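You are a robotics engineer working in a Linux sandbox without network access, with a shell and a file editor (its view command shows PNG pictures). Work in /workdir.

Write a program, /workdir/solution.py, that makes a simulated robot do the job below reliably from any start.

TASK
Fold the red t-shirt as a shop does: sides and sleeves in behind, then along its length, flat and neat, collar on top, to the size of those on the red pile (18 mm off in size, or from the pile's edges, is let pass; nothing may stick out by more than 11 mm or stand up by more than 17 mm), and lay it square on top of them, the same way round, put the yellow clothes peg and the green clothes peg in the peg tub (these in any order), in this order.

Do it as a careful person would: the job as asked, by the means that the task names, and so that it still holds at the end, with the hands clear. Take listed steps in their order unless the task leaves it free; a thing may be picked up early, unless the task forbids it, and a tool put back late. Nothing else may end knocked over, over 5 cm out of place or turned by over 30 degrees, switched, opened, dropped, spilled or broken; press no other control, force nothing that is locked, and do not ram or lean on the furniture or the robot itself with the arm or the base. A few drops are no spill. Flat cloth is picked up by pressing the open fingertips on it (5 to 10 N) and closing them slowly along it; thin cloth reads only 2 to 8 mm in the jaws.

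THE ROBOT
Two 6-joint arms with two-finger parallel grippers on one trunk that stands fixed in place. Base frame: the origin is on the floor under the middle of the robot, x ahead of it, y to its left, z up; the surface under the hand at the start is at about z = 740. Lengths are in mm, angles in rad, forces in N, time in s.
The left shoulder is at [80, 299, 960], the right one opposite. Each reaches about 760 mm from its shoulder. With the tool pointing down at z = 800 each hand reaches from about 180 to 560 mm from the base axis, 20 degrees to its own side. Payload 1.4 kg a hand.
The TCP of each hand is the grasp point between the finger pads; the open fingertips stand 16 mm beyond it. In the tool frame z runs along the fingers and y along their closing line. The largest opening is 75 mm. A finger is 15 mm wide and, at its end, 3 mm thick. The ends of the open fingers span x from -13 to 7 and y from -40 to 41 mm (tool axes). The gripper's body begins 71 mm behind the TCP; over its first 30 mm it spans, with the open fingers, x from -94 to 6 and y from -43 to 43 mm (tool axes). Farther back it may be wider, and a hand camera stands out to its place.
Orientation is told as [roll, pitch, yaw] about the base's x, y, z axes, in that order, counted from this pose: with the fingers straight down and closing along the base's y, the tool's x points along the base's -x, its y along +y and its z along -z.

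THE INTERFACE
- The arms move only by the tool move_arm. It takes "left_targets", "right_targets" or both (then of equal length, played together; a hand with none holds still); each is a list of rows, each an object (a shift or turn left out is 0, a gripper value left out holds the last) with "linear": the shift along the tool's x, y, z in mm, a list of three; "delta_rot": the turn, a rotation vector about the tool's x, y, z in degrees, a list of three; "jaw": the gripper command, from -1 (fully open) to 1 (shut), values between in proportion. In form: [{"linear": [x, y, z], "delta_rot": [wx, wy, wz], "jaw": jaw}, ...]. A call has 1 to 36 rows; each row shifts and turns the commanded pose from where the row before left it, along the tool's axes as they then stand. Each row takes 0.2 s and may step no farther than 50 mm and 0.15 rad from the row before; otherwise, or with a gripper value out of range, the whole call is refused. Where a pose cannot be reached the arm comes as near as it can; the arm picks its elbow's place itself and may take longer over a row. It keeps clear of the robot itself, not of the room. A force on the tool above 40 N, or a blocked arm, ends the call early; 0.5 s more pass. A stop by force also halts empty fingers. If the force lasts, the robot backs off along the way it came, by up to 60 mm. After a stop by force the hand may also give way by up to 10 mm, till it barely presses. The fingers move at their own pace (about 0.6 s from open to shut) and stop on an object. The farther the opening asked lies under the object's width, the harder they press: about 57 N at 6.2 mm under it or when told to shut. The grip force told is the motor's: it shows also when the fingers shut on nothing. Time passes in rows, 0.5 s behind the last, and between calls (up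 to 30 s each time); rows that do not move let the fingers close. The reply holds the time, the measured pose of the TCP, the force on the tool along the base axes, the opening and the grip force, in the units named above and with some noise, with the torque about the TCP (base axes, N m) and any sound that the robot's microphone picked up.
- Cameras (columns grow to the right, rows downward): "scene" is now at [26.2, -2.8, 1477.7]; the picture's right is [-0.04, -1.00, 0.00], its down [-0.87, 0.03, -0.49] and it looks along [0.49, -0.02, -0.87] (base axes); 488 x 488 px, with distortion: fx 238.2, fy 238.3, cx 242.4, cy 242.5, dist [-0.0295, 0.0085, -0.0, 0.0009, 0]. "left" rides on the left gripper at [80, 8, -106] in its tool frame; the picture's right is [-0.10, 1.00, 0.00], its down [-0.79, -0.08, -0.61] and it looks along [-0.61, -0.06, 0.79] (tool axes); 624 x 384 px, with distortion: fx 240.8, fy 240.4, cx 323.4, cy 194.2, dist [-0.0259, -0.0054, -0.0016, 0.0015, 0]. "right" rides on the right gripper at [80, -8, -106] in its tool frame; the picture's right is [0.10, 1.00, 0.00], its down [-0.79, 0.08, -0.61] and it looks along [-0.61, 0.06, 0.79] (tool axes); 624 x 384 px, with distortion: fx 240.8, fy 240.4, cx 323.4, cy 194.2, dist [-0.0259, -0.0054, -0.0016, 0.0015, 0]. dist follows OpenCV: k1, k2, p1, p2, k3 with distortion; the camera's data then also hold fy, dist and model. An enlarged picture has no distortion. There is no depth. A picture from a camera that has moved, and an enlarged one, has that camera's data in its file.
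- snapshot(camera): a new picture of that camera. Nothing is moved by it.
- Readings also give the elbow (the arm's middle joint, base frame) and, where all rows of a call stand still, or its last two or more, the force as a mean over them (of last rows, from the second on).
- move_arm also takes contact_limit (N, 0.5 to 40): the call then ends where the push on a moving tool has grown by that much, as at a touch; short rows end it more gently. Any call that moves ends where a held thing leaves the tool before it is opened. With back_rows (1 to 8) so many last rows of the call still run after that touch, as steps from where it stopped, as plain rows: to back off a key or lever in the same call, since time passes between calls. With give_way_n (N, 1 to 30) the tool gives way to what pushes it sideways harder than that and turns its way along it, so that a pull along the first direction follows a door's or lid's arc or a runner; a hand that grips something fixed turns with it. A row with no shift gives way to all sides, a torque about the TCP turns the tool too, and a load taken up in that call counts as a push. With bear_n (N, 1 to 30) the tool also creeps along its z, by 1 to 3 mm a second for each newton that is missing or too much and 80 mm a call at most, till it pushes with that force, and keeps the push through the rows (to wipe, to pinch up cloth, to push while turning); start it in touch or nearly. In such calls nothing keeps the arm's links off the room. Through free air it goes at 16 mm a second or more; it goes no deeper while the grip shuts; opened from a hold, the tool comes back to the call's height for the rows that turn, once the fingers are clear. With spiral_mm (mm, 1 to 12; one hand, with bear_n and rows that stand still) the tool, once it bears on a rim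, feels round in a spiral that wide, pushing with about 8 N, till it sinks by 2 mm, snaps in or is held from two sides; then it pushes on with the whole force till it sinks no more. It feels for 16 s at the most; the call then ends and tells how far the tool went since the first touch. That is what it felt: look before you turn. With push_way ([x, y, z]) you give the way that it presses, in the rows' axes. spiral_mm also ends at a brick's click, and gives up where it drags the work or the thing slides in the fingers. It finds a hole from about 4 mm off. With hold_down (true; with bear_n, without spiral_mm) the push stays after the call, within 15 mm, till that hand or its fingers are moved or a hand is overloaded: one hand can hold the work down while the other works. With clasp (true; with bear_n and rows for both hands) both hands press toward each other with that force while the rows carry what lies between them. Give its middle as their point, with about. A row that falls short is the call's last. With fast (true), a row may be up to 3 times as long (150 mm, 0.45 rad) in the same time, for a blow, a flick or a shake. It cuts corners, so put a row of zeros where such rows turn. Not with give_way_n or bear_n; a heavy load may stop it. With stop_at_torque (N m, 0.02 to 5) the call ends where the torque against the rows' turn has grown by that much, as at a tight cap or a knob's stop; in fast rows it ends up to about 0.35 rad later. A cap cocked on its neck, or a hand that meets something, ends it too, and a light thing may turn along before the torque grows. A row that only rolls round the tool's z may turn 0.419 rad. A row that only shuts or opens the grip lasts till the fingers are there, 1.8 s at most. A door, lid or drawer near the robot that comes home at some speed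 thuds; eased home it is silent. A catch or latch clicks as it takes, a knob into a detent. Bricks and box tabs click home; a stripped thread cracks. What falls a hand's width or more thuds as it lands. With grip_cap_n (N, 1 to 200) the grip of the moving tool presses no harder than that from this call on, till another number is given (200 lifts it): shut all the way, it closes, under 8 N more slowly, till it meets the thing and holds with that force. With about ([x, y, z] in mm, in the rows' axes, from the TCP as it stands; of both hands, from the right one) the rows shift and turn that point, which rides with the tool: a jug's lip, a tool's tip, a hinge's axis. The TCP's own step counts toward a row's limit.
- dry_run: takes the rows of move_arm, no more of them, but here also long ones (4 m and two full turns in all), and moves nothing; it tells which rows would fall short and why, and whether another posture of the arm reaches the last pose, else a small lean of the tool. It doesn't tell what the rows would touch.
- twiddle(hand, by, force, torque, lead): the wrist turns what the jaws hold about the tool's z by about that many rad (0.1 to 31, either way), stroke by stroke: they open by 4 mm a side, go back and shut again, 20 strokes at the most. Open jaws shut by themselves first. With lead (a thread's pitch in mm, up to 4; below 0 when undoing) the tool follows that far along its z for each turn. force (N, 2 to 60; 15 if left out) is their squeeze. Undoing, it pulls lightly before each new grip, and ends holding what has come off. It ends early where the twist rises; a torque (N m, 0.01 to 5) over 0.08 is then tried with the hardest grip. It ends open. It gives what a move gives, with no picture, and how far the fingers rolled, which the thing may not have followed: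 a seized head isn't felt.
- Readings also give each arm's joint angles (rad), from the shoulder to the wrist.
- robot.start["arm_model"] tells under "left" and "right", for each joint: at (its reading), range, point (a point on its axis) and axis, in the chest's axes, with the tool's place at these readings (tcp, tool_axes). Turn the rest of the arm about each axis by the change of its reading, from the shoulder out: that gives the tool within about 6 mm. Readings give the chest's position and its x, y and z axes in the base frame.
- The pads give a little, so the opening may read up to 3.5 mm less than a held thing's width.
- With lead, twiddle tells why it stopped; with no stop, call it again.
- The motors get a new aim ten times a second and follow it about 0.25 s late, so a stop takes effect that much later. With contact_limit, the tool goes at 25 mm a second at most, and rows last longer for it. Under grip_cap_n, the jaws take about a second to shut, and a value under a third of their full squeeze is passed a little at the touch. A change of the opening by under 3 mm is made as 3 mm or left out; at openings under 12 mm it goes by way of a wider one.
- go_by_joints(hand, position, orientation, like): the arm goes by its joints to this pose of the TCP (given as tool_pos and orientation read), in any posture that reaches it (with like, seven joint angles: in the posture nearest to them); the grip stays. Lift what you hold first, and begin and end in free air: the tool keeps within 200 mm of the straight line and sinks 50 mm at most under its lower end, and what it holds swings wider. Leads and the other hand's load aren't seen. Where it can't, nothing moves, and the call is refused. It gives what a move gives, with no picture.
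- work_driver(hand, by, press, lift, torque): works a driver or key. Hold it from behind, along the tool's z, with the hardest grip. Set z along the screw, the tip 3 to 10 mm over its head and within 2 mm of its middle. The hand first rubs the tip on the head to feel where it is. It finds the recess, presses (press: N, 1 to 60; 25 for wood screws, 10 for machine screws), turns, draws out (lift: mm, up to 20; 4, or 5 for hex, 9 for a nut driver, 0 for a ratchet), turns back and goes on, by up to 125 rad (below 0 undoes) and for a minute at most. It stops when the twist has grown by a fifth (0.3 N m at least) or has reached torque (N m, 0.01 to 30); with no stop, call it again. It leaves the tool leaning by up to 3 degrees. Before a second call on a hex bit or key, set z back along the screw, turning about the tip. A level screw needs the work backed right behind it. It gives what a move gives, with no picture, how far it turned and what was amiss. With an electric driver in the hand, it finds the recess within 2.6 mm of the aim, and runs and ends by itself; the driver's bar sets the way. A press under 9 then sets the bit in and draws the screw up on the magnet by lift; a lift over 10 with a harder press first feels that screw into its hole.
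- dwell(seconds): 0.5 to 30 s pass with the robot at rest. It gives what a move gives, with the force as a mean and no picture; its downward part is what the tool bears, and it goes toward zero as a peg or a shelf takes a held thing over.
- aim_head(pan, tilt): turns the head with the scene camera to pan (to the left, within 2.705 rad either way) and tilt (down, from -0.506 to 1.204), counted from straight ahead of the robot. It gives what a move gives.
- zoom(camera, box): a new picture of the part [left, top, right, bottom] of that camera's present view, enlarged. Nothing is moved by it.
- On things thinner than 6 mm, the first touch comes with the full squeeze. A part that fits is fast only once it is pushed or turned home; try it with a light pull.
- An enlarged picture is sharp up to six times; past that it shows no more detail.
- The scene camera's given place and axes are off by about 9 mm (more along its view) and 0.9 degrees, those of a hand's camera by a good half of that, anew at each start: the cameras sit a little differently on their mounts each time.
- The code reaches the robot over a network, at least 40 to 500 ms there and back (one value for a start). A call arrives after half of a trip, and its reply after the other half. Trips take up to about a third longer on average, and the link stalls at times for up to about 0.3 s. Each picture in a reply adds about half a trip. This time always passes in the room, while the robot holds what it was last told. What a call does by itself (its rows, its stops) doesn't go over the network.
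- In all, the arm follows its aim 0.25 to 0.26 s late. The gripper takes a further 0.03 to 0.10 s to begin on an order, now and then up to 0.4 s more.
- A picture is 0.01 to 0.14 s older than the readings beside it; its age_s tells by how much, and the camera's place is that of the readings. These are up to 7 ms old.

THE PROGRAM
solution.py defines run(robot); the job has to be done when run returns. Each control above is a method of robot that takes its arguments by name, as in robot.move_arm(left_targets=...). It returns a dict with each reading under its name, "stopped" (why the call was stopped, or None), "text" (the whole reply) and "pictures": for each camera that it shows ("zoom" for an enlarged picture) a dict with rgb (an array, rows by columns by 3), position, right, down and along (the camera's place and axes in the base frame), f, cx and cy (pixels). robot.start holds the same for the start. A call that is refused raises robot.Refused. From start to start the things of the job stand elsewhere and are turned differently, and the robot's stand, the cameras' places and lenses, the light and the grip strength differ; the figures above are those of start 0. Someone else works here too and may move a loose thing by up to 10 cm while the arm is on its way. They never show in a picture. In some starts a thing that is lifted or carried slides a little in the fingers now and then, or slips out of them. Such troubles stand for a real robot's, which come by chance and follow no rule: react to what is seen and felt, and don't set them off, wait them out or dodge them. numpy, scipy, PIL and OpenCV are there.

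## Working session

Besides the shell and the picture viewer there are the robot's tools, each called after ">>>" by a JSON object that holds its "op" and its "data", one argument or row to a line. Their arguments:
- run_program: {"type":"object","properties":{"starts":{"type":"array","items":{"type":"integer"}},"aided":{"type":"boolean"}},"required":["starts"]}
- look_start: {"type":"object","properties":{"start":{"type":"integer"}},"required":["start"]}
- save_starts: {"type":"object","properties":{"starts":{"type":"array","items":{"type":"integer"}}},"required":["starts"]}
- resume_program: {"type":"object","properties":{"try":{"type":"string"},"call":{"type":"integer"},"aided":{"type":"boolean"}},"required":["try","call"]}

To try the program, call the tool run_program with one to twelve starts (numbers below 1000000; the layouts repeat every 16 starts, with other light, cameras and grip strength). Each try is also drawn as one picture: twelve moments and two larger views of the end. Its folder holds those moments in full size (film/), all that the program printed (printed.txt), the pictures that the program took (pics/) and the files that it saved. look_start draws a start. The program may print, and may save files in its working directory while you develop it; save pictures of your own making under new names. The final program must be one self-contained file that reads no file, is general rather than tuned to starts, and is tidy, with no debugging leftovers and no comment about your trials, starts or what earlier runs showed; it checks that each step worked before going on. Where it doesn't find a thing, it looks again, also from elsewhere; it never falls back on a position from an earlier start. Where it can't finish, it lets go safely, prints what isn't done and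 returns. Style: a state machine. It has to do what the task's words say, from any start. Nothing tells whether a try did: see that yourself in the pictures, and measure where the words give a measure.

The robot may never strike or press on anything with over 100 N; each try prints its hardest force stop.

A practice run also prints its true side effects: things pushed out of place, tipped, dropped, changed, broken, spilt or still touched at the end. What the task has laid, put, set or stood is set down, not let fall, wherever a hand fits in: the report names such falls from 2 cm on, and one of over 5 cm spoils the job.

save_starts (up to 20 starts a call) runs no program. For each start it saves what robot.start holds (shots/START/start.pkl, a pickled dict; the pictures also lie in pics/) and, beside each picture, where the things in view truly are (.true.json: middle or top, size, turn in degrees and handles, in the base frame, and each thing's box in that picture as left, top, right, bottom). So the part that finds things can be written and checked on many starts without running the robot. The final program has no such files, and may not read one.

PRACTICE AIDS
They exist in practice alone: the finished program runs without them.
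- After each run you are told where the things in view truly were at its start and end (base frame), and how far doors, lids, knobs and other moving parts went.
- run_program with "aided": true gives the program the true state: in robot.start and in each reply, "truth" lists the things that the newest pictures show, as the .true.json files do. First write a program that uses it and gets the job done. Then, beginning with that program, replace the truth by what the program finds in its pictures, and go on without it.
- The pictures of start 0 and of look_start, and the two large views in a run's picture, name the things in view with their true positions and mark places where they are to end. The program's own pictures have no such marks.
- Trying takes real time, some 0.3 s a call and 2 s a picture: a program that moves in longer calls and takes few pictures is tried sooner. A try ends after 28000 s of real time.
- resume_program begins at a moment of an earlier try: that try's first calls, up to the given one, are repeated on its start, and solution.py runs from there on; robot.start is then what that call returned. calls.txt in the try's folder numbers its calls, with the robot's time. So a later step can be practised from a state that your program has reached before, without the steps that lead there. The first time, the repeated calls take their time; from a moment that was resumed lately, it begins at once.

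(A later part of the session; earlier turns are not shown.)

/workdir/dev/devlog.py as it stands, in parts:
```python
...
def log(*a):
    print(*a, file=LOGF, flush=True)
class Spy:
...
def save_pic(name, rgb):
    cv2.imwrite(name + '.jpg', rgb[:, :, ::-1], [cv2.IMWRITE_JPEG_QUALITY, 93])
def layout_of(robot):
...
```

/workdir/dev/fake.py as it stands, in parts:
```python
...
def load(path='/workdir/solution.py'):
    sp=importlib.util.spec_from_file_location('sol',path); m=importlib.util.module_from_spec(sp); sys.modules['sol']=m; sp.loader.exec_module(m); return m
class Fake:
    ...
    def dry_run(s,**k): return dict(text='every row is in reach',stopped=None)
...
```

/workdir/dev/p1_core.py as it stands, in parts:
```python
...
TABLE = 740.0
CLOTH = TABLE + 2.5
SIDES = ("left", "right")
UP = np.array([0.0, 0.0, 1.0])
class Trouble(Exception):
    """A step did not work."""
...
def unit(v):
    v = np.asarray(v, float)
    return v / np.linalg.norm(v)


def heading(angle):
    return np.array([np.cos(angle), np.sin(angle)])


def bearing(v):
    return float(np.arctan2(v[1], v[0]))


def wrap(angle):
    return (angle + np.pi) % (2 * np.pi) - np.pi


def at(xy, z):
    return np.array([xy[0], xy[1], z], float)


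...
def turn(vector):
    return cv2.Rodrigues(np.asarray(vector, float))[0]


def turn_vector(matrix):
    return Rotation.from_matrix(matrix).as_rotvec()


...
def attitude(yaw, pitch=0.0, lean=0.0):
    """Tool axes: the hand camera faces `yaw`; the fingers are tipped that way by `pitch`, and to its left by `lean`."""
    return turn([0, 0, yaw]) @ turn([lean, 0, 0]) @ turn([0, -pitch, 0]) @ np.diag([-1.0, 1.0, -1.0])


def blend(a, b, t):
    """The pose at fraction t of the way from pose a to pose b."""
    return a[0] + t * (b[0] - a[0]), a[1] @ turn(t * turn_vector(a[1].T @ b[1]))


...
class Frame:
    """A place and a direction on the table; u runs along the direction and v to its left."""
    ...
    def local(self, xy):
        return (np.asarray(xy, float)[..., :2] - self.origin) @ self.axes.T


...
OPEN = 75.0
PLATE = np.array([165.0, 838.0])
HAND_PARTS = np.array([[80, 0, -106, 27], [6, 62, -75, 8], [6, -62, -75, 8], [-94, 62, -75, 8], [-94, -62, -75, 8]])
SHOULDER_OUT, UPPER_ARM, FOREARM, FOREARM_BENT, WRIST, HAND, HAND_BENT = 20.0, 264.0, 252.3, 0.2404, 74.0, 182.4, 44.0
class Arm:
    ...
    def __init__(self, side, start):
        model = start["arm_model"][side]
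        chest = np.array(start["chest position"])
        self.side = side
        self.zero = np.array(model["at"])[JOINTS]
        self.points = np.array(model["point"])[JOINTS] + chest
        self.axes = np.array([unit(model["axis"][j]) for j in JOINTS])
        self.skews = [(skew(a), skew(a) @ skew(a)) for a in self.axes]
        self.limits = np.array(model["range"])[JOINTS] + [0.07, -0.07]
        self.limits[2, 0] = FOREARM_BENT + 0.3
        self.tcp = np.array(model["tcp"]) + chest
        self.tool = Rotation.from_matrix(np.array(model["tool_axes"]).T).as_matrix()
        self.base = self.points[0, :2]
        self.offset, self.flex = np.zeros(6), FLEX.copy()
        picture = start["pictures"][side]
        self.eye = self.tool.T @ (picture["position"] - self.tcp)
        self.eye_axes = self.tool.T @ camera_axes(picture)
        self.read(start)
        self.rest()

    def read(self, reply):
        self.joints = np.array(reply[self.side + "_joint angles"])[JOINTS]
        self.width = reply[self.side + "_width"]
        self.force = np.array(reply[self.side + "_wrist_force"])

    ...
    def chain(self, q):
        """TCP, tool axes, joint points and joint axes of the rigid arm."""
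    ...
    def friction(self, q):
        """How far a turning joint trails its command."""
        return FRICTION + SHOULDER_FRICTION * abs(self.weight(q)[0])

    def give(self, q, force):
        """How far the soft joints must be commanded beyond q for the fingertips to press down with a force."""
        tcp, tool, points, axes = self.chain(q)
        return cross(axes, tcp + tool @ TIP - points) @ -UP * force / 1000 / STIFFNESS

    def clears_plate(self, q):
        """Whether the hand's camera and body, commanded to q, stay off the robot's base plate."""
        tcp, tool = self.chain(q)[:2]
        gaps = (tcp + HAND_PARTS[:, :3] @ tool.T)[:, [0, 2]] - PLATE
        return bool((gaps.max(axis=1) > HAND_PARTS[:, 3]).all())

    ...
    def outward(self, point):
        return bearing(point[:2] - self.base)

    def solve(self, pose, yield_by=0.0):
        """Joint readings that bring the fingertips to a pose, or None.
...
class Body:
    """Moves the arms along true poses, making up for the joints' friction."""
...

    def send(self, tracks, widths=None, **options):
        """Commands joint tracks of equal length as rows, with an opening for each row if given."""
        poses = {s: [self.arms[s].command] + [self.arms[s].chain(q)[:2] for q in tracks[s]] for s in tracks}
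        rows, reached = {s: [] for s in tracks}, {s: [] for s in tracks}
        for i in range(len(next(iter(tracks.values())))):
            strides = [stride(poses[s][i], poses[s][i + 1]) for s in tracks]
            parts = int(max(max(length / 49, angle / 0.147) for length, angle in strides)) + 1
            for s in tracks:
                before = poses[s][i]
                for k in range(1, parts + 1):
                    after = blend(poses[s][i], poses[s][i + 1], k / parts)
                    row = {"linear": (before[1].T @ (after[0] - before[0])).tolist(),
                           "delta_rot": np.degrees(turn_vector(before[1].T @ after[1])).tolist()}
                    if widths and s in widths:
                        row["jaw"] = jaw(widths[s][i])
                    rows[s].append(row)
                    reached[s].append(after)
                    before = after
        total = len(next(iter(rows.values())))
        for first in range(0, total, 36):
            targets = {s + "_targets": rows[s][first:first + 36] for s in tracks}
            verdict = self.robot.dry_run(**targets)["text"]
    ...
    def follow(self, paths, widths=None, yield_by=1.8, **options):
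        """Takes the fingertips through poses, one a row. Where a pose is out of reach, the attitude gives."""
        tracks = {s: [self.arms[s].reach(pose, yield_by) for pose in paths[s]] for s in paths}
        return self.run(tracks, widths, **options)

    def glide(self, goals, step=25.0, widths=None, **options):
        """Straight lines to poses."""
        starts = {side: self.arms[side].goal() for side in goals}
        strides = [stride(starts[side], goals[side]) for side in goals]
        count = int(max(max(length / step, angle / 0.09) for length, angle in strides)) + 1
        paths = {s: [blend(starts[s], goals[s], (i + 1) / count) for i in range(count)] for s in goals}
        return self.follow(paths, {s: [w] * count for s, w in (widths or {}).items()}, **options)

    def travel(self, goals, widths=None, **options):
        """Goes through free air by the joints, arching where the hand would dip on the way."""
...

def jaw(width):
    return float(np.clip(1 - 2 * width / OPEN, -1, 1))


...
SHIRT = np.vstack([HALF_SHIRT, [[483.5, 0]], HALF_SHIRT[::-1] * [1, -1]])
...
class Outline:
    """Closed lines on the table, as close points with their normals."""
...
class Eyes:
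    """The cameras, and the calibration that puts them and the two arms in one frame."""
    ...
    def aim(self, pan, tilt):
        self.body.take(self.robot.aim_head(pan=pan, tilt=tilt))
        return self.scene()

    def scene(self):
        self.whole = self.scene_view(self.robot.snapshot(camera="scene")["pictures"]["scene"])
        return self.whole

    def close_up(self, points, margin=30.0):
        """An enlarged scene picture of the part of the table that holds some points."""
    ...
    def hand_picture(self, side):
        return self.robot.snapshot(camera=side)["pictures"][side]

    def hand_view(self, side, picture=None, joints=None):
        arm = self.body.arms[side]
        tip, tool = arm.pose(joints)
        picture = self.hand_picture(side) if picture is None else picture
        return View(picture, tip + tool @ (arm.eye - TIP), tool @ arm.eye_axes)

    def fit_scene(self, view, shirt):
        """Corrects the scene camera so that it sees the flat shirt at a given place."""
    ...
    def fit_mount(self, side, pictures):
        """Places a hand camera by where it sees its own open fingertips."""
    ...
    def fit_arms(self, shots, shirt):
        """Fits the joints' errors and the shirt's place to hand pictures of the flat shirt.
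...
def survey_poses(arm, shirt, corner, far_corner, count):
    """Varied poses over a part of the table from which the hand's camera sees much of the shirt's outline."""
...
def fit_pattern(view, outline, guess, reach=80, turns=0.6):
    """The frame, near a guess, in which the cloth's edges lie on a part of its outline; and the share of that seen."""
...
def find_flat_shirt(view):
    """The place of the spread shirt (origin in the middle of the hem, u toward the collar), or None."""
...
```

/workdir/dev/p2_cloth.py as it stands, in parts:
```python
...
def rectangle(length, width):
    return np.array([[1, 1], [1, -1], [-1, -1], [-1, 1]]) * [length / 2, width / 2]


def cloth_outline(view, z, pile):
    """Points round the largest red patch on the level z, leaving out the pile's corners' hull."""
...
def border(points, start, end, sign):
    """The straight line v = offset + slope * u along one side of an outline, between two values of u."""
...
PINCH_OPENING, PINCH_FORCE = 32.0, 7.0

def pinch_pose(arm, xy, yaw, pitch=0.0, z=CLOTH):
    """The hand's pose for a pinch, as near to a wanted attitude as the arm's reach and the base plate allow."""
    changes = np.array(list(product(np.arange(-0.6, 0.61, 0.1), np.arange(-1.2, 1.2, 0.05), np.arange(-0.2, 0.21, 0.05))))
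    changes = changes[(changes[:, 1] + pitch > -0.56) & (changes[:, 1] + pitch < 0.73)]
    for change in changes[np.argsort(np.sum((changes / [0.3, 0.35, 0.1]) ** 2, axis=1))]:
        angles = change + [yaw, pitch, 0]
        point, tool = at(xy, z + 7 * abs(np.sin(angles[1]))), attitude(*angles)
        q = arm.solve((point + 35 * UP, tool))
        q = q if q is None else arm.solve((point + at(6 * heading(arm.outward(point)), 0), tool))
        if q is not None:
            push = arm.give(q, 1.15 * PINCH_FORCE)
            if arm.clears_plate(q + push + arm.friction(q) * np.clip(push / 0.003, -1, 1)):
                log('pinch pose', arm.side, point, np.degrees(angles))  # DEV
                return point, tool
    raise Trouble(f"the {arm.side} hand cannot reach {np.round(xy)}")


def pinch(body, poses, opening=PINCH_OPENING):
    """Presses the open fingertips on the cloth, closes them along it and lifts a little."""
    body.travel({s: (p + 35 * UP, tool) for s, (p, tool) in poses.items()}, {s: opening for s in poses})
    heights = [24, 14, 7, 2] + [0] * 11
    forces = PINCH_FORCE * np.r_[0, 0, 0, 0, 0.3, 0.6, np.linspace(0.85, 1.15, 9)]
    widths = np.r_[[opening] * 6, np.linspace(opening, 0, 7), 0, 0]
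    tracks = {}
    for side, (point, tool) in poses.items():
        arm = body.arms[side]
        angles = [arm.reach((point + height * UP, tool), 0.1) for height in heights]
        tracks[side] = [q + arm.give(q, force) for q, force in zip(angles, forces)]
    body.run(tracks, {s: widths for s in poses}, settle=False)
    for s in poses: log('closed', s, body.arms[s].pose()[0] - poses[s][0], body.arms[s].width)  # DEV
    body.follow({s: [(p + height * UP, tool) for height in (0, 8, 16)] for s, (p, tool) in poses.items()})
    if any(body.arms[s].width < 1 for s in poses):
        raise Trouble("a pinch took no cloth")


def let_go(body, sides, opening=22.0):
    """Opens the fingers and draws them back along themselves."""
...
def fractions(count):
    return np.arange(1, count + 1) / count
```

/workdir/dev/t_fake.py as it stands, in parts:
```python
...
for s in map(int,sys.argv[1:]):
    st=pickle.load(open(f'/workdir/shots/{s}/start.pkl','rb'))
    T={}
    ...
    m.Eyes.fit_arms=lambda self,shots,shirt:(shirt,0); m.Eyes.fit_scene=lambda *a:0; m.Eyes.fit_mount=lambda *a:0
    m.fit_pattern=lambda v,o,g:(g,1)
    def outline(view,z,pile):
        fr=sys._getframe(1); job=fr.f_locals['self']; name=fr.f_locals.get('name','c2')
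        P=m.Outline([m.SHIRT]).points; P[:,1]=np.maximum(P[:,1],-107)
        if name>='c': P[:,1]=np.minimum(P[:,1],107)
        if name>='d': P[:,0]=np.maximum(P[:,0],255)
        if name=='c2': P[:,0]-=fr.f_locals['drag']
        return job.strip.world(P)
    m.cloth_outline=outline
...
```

View /tmp/a.png

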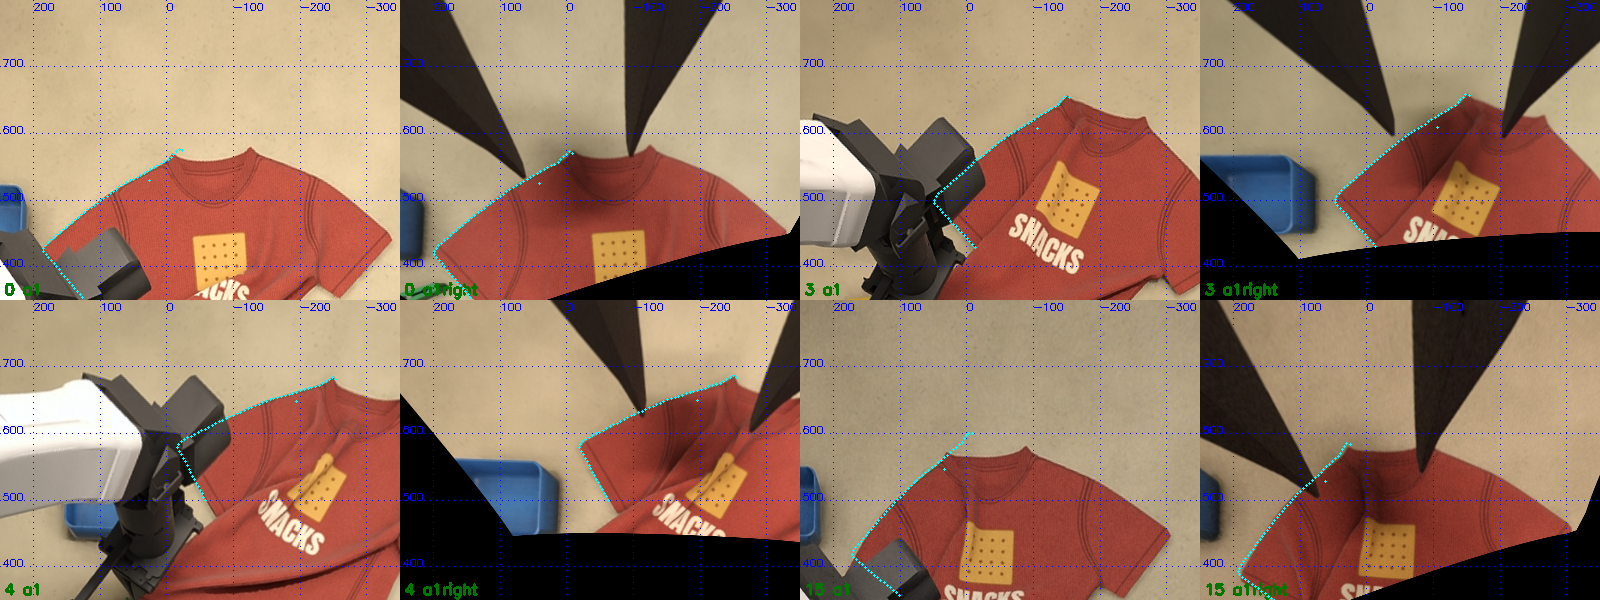

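```bash
cd /workdir && python3 - <<'E'
import re
s=open('dev/p1_core.py').read()
s=s.replace("PLATE = np.array([165.0, 838.0])\nHAND_PARTS = np.array([[80, 0, -106, 27],","PLATE = np.array([165.0, 838.0])\nHAND_PARTS = np.array([[80, 0, -106, 23],")
s=s.replace('''    def send(self, tracks, widths=None, **options):''','''    def allows(self, goals):
        """Whether the hands can be at poses together without meeting each other or the robot."""
        targets = {}
        for side, goal in goals.items():
            arm = self.arms[side]
            q = arm.solve(goal)
            if q is None:
                return False
            targets[side + "_targets"] = [step_row(arm.command, arm.chain(q)[:2])]
        return "fall short" not in self.robot.dry_run(**targets)["text"]

    def send(self, tracks, widths=None, **options):''')
s=s.replace('''                    row = {"linear": (before[1].T @ (after[0] - before[0])).tolist(),
                           "delta_rot": np.degrees(turn_vector(before[1].T @ after[1])).tolist()}
''','''                    row = step_row(before, after)
''')
s=s.replace('''def jaw(width):''','''def step_row(before, after):
    return {"linear": (before[1].T @ (after[0] - before[0])).tolist(),
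            "delta_rot": np.degrees(turn_vector(before[1].T @ after[1])).tolist()}


def jaw(width):''')
open('dev/p1_core.py','w').write(s)
s=open('dev/p2_cloth.py').read()
a=s.index('def pinch_pose'); b=s.index('def pinch(body')
s=s[:a]+'''def pinch_poses(arm, spots, yaw, pitch=0.0, z=CLOTH, skew=0.6):
    """Poses for a pinch that the arm's reach and the base plate allow, those nearest to a wanted one first.

    spots holds places on the table, the better ones first; each pose comes with the index of its place.
    """
    choices = np.array(list(product(range(len(spots)), np.arange(-skew, skew + 0.01, 0.1), np.arange(-0.5, 0.73, 0.05))))
    for index, turned, tipped in choices[np.argsort(np.sum(((choices - [0, 0, pitch]) / [3, 0.3, 0.35]) ** 2, axis=1))]:
        point, tool = at(spots[int(index)], z + 7 * abs(np.sin(tipped))), attitude(yaw + turned, tipped)
        q = arm.solve((point + 35 * UP, tool))
        q = q if q is None else arm.solve((point + at(6 * heading(arm.outward(point)), 0), tool))
        if q is not None:
            push = arm.give(q, 1.15 * PINCH_FORCE)
            if arm.clears_plate(q + push + arm.friction(q) * np.clip(push / 0.003, -1, 1)):
                log('pinch pose', arm.side, point, np.degrees([yaw + turned, tipped]), index)  # DEV
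                yield int(index), (point, tool)


def pinch_pose(arm, xy, yaw, pitch=0.0, z=CLOTH, skew=0.6):
    for _, pose in pinch_poses(arm, [xy], yaw, pitch, z, skew):
        return pose
    raise Trouble(f"the {arm.side} hand cannot reach {np.round(xy)}")


'''+s[b:]
open('dev/p2_cloth.py','w').write(s)
E
cat > dev/e7.py <<'E'
FAKE = False
PARK = {"left": (np.array([290., 260, 930]), attitude(-0.1)), "right": (np.array([230., -540, 930]), attitude(-0.9))}
WIDTH, LENGTH = 215., 244.
def err(body, *sides):
    for side in sides:
        a = body.arms[side]; p, R = a.pose(); g, G = a.goal()
        log(f"{side} at {p} err {p-g} w {a.width} tool z {R[:,2]*100}")
def calibrate(body, eyes):
    body.travel(PARK)
    view = eyes.aim(-0.3, 1.0)
    shirt = find_flat_shirt(view)
    close = eyes.close_up(shirt.world(SHIRT))
    shots = []
    yc = shirt.origin[1]
    for side, a, b in (("right", (320, max(yc - 250, -480)), (600, 0)), ("left", (310, -190), (540, min(yc + 330, 170)))):
        arm = body.arms[side]
        for k, pose in enumerate(survey_poses(arm, shirt, a, b, 12)):
            try: body.travel({side: pose})
            except Trouble: continue
            shots.append((side, arm.joints, eyes.hand_picture(side)))
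        body.travel({side: PARK[side]})
        eyes.fit_mount(side, [p for s, q, p in shots if s == side])
    shirt, mis = eyes.fit_arms(shots, shirt)
    eyes.fit_scene(close, shirt)
    log('misfit', mis); log('shirt', shirt.origin, np.degrees(shirt.angle))
    eyes.scene()
    return shirt

def spun(tool, angle, axis=UP):
    return turn(angle * np.asarray(axis, float)) @ tool

class Job:
    def __init__(self, robot):
        self.lay = layout_of(robot); self.robot = robot = Spy(robot)
        self.body = Body(robot); self.eyes = Eyes(self.body); self.left, self.right = self.body.arms['left'], self.body.arms['right']
    def shot(self, name, hands=(), box=((200, 220), (720, 220), (200, -540), (720, -540))):
        v = self.eyes.close_up(np.array(box), 20); save_pic(name, v.rgb); pickle.dump(vars(v), open(name + '.pkl', 'wb'))
        for s in hands: self.hand(name, s)
        return v
    def hand(self, name, s):
        h = self.eyes.hand_view(s); save_pic(name + s, h.rgb); pickle.dump(vars(h), open(name + s + '.pkl', 'wb')); return h
    def mark(self, name):
        state = dict(arms={s: {k: v for k, v in vars(a).items()} for s, a in self.body.arms.items()}, eyes=(self.eyes.shift, self.eyes.spin), n=self.robot.n,
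                     job={k: (vars(v) if isinstance(v, Frame) else v) for k, v in vars(self).items() if k not in ('robot', 'body', 'eyes', 'left', 'right')})
        pickle.dump(state, open('state_' + name + '.pkl', 'wb')); log('=====', name, self.robot.n)
    def gauge(self, p): return self.shirt.world(self.true0.local(np.array(p)))
    def setup(self):
        self.shirt = calibrate(self.body, self.eyes)
        T = self.robot.seen
        t = T['red t-shirt']; hem = np.array(t['own_corners'])[:2, :2].mean(0); self.true0 = Frame(hem, bearing(np.array(t['neck'][:2]) - hem))
        top = max([t for t in self.robot.piles], key=lambda t: t['centre'][2])
        self.pile = Frame(self.gauge(top['centre']), wrap(np.radians(top['yaw'] + 90)) + self.shirt.angle - self.true0.angle)
        self.pile_box = np.array([at(p, z) for p in self.pile.world(rectangle(LENGTH + 40, WIDTH + 40)) for z in (740, 781)])
        left = min([T['peg tub']['centre'][1] - 68] + [T[n]['centre'][1] - 12 - 30 * abs(np.sin(np.radians(T[n]['yaw']))) for n in ('green clothes peg', 'yellow clothes peg')])
        self.y_hem = min(left - 22, 190); log('y_hem', self.y_hem, left)

    def take_up(self):
        body, shirt, left, right = self.body, self.shirt, self.left, self.right
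        shoulder_u, fold_v = 459.0, WIDTH / 2
        us = np.arange(13, 46, 4.0)
        for index, pose in pinch_poses(left, [shirt.world([u, fold_v]) for u in us], shirt.angle, skew=0.5):
            break
        self.hem_u = hem_u = us[index]
        self.span = span = shoulder_u - hem_u
        pinch(body, {"left": pose}, 38)
        log('hem width', left.width)
        u = shoulder_u
        while np.linalg.norm(shirt.world([u, fold_v]) - right.base) > 600:
            u -= 5
        shoulder = shirt.world([u, fold_v])
        direction = right.outward(shoulder) - 0.8
        if u < shoulder_u - 20:
            gap = min(shoulder[0] - 255, span - 35)
            body.glide({"left": (at(shoulder - gap * heading(shirt.angle), CLOTH + np.sqrt((span - 15) ** 2 - gap ** 2)), attitude(shirt.angle, -0.1))})
        end = shoulder - (span - 31) * heading(direction); end[0] = max(end[0], 235)
        body.glide({"left": (at(end, CLOTH + 90), attitude(direction, 0.1))})
        body.travel({"right": (at(shoulder - 110 * heading(right.outward(shoulder) - 0.3), CLOTH + 130), attitude(right.outward(shoulder) - 0.3, 0.1))})
        view = self.hand('a1', 'right')
        frame, share = fit_pattern(view, Outline([SHIRT], lambda u, v: (u > 300) & (v > 50)), Frame(shoulder - Frame((0, 0), shirt.angle).world([shoulder_u, fold_v]), shirt.angle), 110, 0.7)
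        log('upper', shoulder, frame.world([shoulder_u, fold_v]), np.degrees(frame.angle), share)
        shoulder = frame.world([shoulder_u, fold_v])
        pinch(body, {"right": pinch_pose(right, shoulder, 0.5 * right.outward(shoulder) + 0.5 * frame.angle)}, 38)
        log('shoulder width', right.width)

    def fold_sides(self):
        body, span, opt = self.body, self.span, self.opt
        starts = {s: body.arms[s].goal() for s in SIDES}
        line = starts["right"][0] - starts["left"][0]
        middle = starts["left"][0] + line / 2
        taut = span + 12
        ys = {"left": self.y_hem - self.hem_u, "right": self.y_hem - 459}
        ends = {"left": attitude(-np.pi / 2, 0.25, 1.3), "right": attitude(-np.pi / 2, 0, 1.3)}
        tops = {"left": np.array([680., ys["left"], 1095]), "right": np.array([680., ys["right"], 1150])}
        def apart(centre, direction, length):
            return {s: centre + k * length / 2 * unit(direction) for s, k in (("left", -1), ("right", 1))}
        top, across = (tops["left"] + tops["right"]) / 2, tops["right"] - tops["left"]
        paths = {s: [] for s in SIDES}
        for t in fractions(16):
            early = min(1, 2 * t)
            direction = at(heading(bearing(line) + t * wrap(bearing(across) - bearing(line))), (line[2] + early * (across[2] - line[2])) / span)
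            points = apart(middle + (top - middle) * [t ** 1.5, t, min(1, 1.4 * t)], direction, np.linalg.norm(line) + t * (taut - np.linalg.norm(line)))
            for s in SIDES:
                paths[s].append((points[s], blend(starts[s], (top, ends[s]), t)[1]))
        body.follow(paths)
        err(body, *SIDES)
        near, height, slack_from, shift = opt['near'], 215.0, opt['slack'], opt['shift']
        turn_x = near - shift
        xs = [top[0], turn_x + slack_from - height + 90, turn_x + slack_from - height, turn_x]
        zs = [top[2], TABLE + min(slack_from + 45, top[2] - TABLE), TABLE + slack_from, TABLE + height]
        paths = {s: [] for s in SIDES}
        for t in fractions(17):
            x = top[0] + t * (turn_x - top[0])
            centre = np.array([x, top[1], np.interp(-x, -np.array(xs), zs)])
            level = np.clip((centre[2] - TABLE - 290) / (top[2] - TABLE - 290), 0, 1)
            points = apart(centre, across * [0, 1, level], taut)
            for s in SIDES:
                paths[s].append((points[s], blend((top, ends[s]), (top, attitude(-np.pi / 2, 0, 0.2)), t)[1]))
        body.follow(paths)
        err(body, *SIDES); self.shot('s1')
        for part, ts in (('s2', fractions(12)[:9]), ('s3', fractions(12)[9:])):
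            paths = {s: [] for s in SIDES}
            for t in ts:
                centre = np.array([turn_x + t * (near + WIDTH - 3 - turn_x), top[1], TABLE + 13 + (1 - t) * (height - 13) + opt['bulge'] * np.sin(np.pi * t)])
                points = apart(centre, [0, -1, 0], np.interp(t, [0.8, 1], [taut, span + 5]))
                for s in SIDES:
                    paths[s].append((points[s], attitude(-np.pi / 2, 0, 0.2 - t * (0.2 + opt['lean']))))
            body.follow(paths)
            err(body, *SIDES); self.shot(part, SIDES if part == 's3' else ())
        let_go(body, SIDES)
        self.strip = Frame((near + WIDTH / 2, self.y_hem), -np.pi / 2)

    def look(self, name, z):
        self.body.travel(PARK)
        return self.strip.local(cloth_outline(self.shot(name), z, self.pile_box))

    def measure_strip(self, outline, start, end):
        (near, near_slope), (far, far_slope) = border(outline, start, end, -1), border(outline, start, end, 1)
        world = self.strip.world(outline)
        frame = Frame(self.strip.world([0, (near + far) / 2]), self.strip.angle + np.arctan((near_slope + far_slope) / 2))
        self.strip = Frame(frame.world([frame.local(world)[:, 0].max() - 499, 0]), frame.angle)
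        o = self.strip.local(world)
        log('widths', np.array([far - near + (far_slope - near_slope) * u for u in (start, end)]), 'edges', np.array([near, far]), 'length', np.ptp(o, axis=0), 'angle', np.degrees(frame.angle))
        return o

    def align(self, outline):
        world = self.strip.world(outline)
        (cx, cy), (a, b), angle = cv2.minAreaRect(world.astype(np.float32))
        angle = self.strip.angle + wrap(4 * (np.radians(angle) - self.strip.angle)) / 4
        frame = Frame((cx, cy), angle)
        self.strip = Frame(frame.world([frame.local(world)[:, 0].max() - 499, 0]), angle)
        return self.strip.local(world)

    def swing(self):
        self.measure_strip(self.look('r0', TABLE + 5), 30, 440)
        if self.opt['way'] != 'swing': return
        body, strip = self.body, self.strip
        grip = self.opt['swing_u']
        pinch(body, {"right": pinch_pose(self.right, strip.world([grip, 0]), -0.9, z=CLOTH + 1)}, 26)
        point, tool = self.right.goal()
        pivot = strip.world([150, 0])
        path = []
        for t in fractions(20):
            angle = strip.angle + t * (-0.1 - strip.angle)
            path.append((at(pivot + [0, -t * max(0, pivot[1] + 60)] + (grip - 150) * heading(angle), CLOTH + 9), spun(tool, t * 1.4)))
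        body.follow({"right": path})
        let_go(body, ["right"])
        self.strip = Frame(path[-1][0][:2] - grip * heading(-0.15), -0.15)
        self.measure_strip(self.align(self.look('r1', TABLE + 5)), 30, 440)

    def fold_length(self):
        body, strip, opt = self.body, self.strip, self.opt
        fold_u = 247.0
        if opt['way'] == 'one':
            poses = {"right": pinch_pose(self.right, strip.world([fold_u, 0]), strip.angle + np.pi / 2, z=CLOTH + 1)}
            opening = opt['opening']
        else:
            opening = 32
            spots = {"left": strip.world([fold_u, WIDTH / 2 - opt['inset']]), "right": strip.world([fold_u, opt['inset'] - WIDTH / 2])}
            if opt['way'] == 'swing':
                choices = [(strip.angle - np.pi / 2 + d, p, strip.angle + np.pi / 2 - d, p) for d in (0, 0.2, 0.4, 0.6) for p in (0.35, 0.5, 0.65)]
            else:
                choices = sorted([(-a, p, b, q) for a in (0.5, 0.7, 0.9) for b in (0.3, 0.6, 0.9, 1.2) for p in (0.4,) for q in (0.2, 0.45)], key=lambda c: c[0] ** 2 + c[2] ** 2)
            apart = {s: 60 * np.array([0, 1 if s == 'left' else -1, 1]) for s in SIDES}
            there = False
            for yl, pl, yr, pr in choices:
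                try: poses = {"left": pinch_pose(self.left, spots["left"], yl, pl, CLOTH + 2, 0.1), "right": pinch_pose(self.right, spots["right"], yr, pr, CLOTH + 2, 0.1)}
                except Trouble: continue
                if not there:
                    try: body.travel({s: (p + apart[s], R) for s, (p, R) in poses.items()}); there = True
                    except Trouble: continue
                mid = (poses['left'][0] + poses['right'][0]) / 2
                if body.allows({s: (p + 0.08 * (mid - p), R) for s, (p, R) in poses.items()}): break
            else: raise Trouble('no pair')
        pinch(body, poses, opening)
        log('fold widths', [body.arms[s].width for s in poses])
        self.shot('c1', list(poses))
        starts = {s: body.arms[s].goal() for s in poses}
        mid = np.mean([p for p, R in starts.values()], axis=0)
        spin = -strip.angle
        lay = np.array([285., -190])
        def path(centre, angle, lean, grow=1.0):
            out = {}
            for s, (p, R) in starts.items():
                lag = 0.8 if (s == 'right' or len(starts) == 1) and opt['way'] != 'swing' else 1.0
                out[s] = (centre + turn(angle * UP) @ (p - mid) * grow, spun(spun(R, lag * angle), -lean, [0, 1, 0]))
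            return out
        def go(steps):
            body.follow({s: [step[s] for step in steps] for s in starts})
        high = at(mid[:2] + [40, 0], TABLE + 272)
        go([path(mid + t * (high - mid), 0, 0, 1 + 0.04 * min(1, 3 * t)) for t in fractions(10)])
        self.shot('c2', list(poses)); err(body, *poses)
        over = at(lay + [275, 0], TABLE + 272)
        go([path(high + t * (over - high), t * spin, 0.8 * t, 1.04) for t in fractions(16 if abs(spin) > 0.5 else 7)])
        err(body, *poses)
        go([path(at(lay + [275 * (1 - t), 0], TABLE + np.interp(t, [0, 0.9, 1], [272, 30, 16])), spin, 0.8 - 0.35 * t, 1.04) for t in fractions(14)])
        err(body, *poses); self.shot('c3', list(poses))
        let_go(body, list(poses))
        self.strip = Frame(lay - [fold_u, 0], 0)

    def stack(self):
        body, right = self.body, self.right
        outline = self.measure_strip(self.align(self.look('d0', TABLE + 8)), 285, 450)
        strip, pile = self.strip, self.pile
        offset, slope = border(outline[:, ::-1], -80, 80, -1)
        log('fold edge', offset, np.degrees(slope), 'length', 499 - offset)
        body.travel({"right": (at(strip.world([offset + 70, 0]), 900), attitude(strip.angle, -0.2))}); self.hand('d0', 'right')
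        inset, opening = self.opt['grip']
        spot = strip.world([offset + inset, 0])
        pinch(body, {"right": pinch_pose(right, spot, strip.angle - np.pi / 2, z=CLOTH + 2)}, opening)
        log('packet width', right.width)
        self.shot('d1', ['right'])
        start = right.goal()
        path = [(at(strip.world([offset + inset + 170 * t, 0]), start[0][2] + 290 * t), blend(start, (start[0], attitude(strip.angle - np.pi / 2, 0, 0.5)), t)[1]) for t in fractions(10)]
        body.follow({"right": path})
        self.shot('d2', ['right'], box=((220, 100), (820, -700)))
        lead = LENGTH / 2 + self.opt['drag']
        body.glide({"right": (at(pile.world([lead, 0]), 781 + LENGTH + 20), attitude(pile.angle - np.pi / 2, 0, 0.9))})
        save_pic('d3', self.eyes.scene().rgb); err(body, 'right')
        for name, ts in (('d4', fractions(16)[:11]), ('d5', fractions(16)[11:])):
            path = []
            for t in ts:
                u = lead - t * (lead + LENGTH / 2 - 8)
                path.append((at(pile.world([u, 0]), 781 + np.interp(t, [0, 0.9, 1], [LENGTH + 10, 35, 16])), attitude(pile.angle - np.pi / 2, 0, np.interp(t, [0, 1], [0.9, 0.45]))))
            body.follow({"right": path})
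            err(body, 'right'); self.hand(name, 'right')
        let_go(body, ['right'], 30)
        body.glide({"right": (at(pile.world([-40, 0]), 940), attitude(pile.angle, -0.2))})
        self.hand('d6', 'right')
        body.travel({"right": (np.array([330., -60, 930]), attitude(0.8))})
        self.shot('d7', box=pile.world(rectangle(300, 300)))

VARIANTS = {
    0: dict(way='skew', inset=18, near=260, slack=340, shift=0, bulge=10, lean=0.4, grip=(12, 50), drag=30),
    9: dict(way='one', opening=60, near=260, slack=260, shift=40, bulge=10, lean=0.4, grip=(12, 50), drag=30),
    15: dict(way='swing', swing_u=440, inset=18, near=290, slack=340, shift=0, bulge=30, lean=0.0, grip=(18, 44), drag=30),
    1: dict(way='swing', swing_u=380, inset=18, near=260, slack=300, shift=20, bulge=0, lean=0.4, grip=(5, 40), drag=30),
    6: dict(way='skew', inset=18, near=235, slack=340, shift=0, bulge=20, lean=0.4, grip=(22, 32), drag=30),
    10: dict(way='swing', swing_u=440, inset=25, near=260, slack=260, shift=30, bulge=25, lean=0.4, grip=(12, 50), drag=70),
    4: dict(way='swing', swing_u=410, inset=12, near=275, slack=340, shift=0, bulge=10, lean=0.2, grip=(10, 60), drag=0),
    3: dict(way='one', opening=36, near=260, slack=300, shift=10, bulge=15, lean=0.4, grip=(18, 44), drag=60),
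}

def run(robot):
    job = Job(robot)
    job.opt = VARIANTS[job.lay]
    try:
        for step in (job.setup, job.take_up, job.fold_sides, job.swing, job.fold_length, job.stack):
            job.mark(step.__name__); step()
    except Trouble as e:
        print('trouble', e); log('trouble', e); save_pic('trouble', job.eyes.scene().rgb)
    print('t', job.robot.t)
E
python3 - <<'E'
s=open('/workdir/dev/t_fake.py').read()
s=s.replace("lambda v,o,g:(g,1)","lambda v,o,g,*a:(g,1)")
s=s.replace("if name>='c': P[:,1]=np.minimum(P[:,1],107)","P[:,1]=np.minimum(P[:,1],107)").replace("if name>='d': P","if name[0]=='d': P").replace("        if name=='c2': P[:,0]-=fr.f_locals['drag']\n","")
open('/workdir/dev/t_fake.py','w').write(s)
E
cat dev/p1_core.py dev/p2_cloth.py dev/devlog.py dev/e7.py > solution.py && python3 dev/t_fake.py 0 9 15 1 6 10 4 3; grep -E "pinch pose|=====|trouble" /tmp/f/log.txt | grep -v "=====" | head -60
```

```text
0 trouble the left hand cannot reach [383. -97. 840.]
t 132.30000000000004
9 t 175.4
15 t 197.80000000000004
1 t 200.6
6 trouble the left hand cannot reach [403. -97. 860.]
t 128.20000000000005
10 t 194.10000000000002
4 t 196.2
3 t 174.00000000000003
pinch pose left [214.    3.5 745.2] [ -0.  -22.9] 1.0
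pinch pose right [576.    3.5 745.9] [15.2 28.6] 0.0
pinch pose left [457.  -83.3 747.2] [-28.6  22.9] 0.0
pinch pose right [278.  -83.3 745.2] [17.2  5.7] 0.0
trouble the left hand cannot reach [383. -97. 840.]
pinch pose left [206.7   7.6 745.5] [  2.5 -25.8] 1.0
pinch pose right [563.4  23.5 745.9] [17.6 28.6] 0.0
pinch pose right [367.5 -56.7 743.5] [-0. -0.] 0.0
pinch pose right [ 305.  -190.   744.5] [-90.  -0.] 0.0
pinch pose left [270.4  17.8 742.5] [-1. -0.] 0.0
pinch pose right [571.3  12.5 745.9] [15.2 28.6] 0.0
pinch pose right [ 397.5 -249.7  743.5] [-51.6  -0. ] 0.0
pinch pose left [508.3  28.4 746.9] [-98.6  20.1] 0.0
pinch pose right [ 481.5 -148.6  746.9] [81.4 20.1] 0.0
pinch pose right [ 311.  -190.   744.5] [-90.  -0.] 0.0
pinch pose left [200.1 -80.8 745.9] [  0.8 -28.6] 0.0
pinch pose right [616.  -75.2 745.9] [11.4 28.6] 0.0
pinch pose right [ 367.5 -310.5  743.5] [-51.6  -0. ] 0.0
pinch pose left [477.9   4.9 746.9] [-98.6  20.1] 0.0
pinch pose right [ 451.1 -172.1  746.9] [81.4 20.1] 0.0
pinch pose right [ 298.  -190.   744.5] [-90.  -0.] 0.0
pinch pose left [ 201.  -137.5  745.9] [  5.7 -28.6] 1.0
pinch pose right [ 633.  -137.5  745.9] [ 7.9 28.6] 0.0
pinch pose left [ 432.  -208.8  748.7] [-28.6  37.2] 0.0
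pinch pose right [ 253.  -208.8  744.8] [22.9 -2.9] 0.0
trouble the left hand cannot reach [403. -97. 860.]
pinch pose left [ 201.  -137.5  745.9] [  5.7 -28.6] 1.0
pinch pose right [ 633.  -137.5  745.9] [ 7.9 28.6] 0.0
pinch pose right [ 367.5 -406.4  743.5] [-51.6  -0. ] 0.0
pinch pose left [477.2 -34.9 746.9] [-98.6  20.1] 0.0
pinch pose right [ 452.6 -198.1  746.9] [81.4 20.1] 0.0
pinch pose right [ 305.  -190.   744.5] [-90.  -0.] 0.0
pinch pose left [ 247.  -187.5  743.5] [28.6 -8.6] 0.0
pinch pose right [ 648.  -187.5  745.9] [ 5.4 28.6] 0.0
pinch pose right [ 382.5 -409.7  743.5] [-51.6  -0. ] 0.0
pinch pose left [494.  -56.8 747.9] [-98.6  28.6] 0.0
pinch pose right [ 465.4 -245.7  746.9] [81.4 20.1] 0.0
pinch pose right [ 303.  -190.   744.5] [-90.  -0.] 0.0
pinch pose left [ 251.  -137.5  743.5] [-0.  -8.6] 1.0
pinch pose right [ 633.  -137.5  745.9] [ 7.9 28.6] 0.0
pinch pose right [ 367.5 -238.7  743.5] [-0. -0.] 0.0
pinch pose right [ 311.  -190.   744.5] [-90.  -0.] 0.0
```

```bash
cd /workdir && python3 - <<'E'
import pickle
F={s:round(float(pickle.load(open(f'shots/{s}/start.pkl','rb'))['pictures']['scene']['f']),1) for s in range(16)}
print(F)
s=open('dev/e7.py').read()
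s=s.replace("lag = 0.8 if (s == 'right' or len(starts) == 1) and opt['way'] != 'swing' else 1.0","lag = {'skew': 0.75, 'one': 0.85, 'swing': 1.0}[opt['way']]")
s=s.replace("spun(spun(R, lag * angle), -lean, [0, 1, 0])","spun(spun(R, lag * angle), -lean * (0.6 if opt['way'] == 'skew' else 1), [0, 1, 0])")
s=s.replace("def run(robot):\n    job = Job(robot)\n    job.opt = VARIANTS[job.lay]",f"""SECOND = {{
    0: dict(way='swing', swing_u=455, inset=18, near=270, slack=300, shift=15, bulge=20, lean=0.5, grip=(15, 70), drag=40),
    9: dict(way='skew', inset=12, near=260, slack=340, shift=0, bulge=0, lean=0.4, grip=(5, 40), drag=30),
    15: dict(way='skew', inset=25, near=270, slack=230, shift=50, bulge=15, lean=0.3, grip=(12, 50), drag=100),
    6: dict(way='swing', swing_u=400, inset=18, near=250, slack=340, shift=0, bulge=45, lean=0.4, grip=(12, 36), drag=30),
}}
F0 = {F}

def run(robot):
    job = Job(robot)
    job.opt = (VARIANTS if abs(robot.start['pictures']['scene']['f'] - F0[job.lay]) < 0.06 else SECOND)[job.lay]; log(job.opt)""")
open('dev/e7.py','w').write(s)
E
cat dev/p1_core.py dev/p2_cloth.py dev/devlog.py dev/e7.py > solution.py && python3 dev/t_fake.py 0 9 6 15
```

```text
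{0: 238.2, 1: 201.9, 2: 258.6, 3: 190.1, 4: 222.6, 5: 236.6, 6: 239.7, 7: 234.7, 8: 197.1, 9: 205.5, 10: 230.0, 11: 232.6, 12: 208.5, 13: 239.1, 14: 252.9, 15: 224.2}
0 t 178.5
9 t 175.6
6 trouble the left hand cannot reach [285. -97. 758.]
t 127.60000000000004
15 t 197.80000000000004
```

```bash
cd /workdir && sed -i "s/lay = np.array(\[285., -190\])/lay = np.array([285., -190 if opt['way'] != 'skew' else -150])/; s/lag = {'skew': 0.75,/lag = {'skew': 0.75 if s == 'right' or self.y_hem > 100 else 0.5,/" dev/e7.py && cat dev/p1_core.py dev/p2_cloth.py dev/devlog.py dev/e7.py > solution.py && python3 dev/t_fake.py 0 6
```

```text
0 t 178.50000000000003
6 t 176.60000000000002
```

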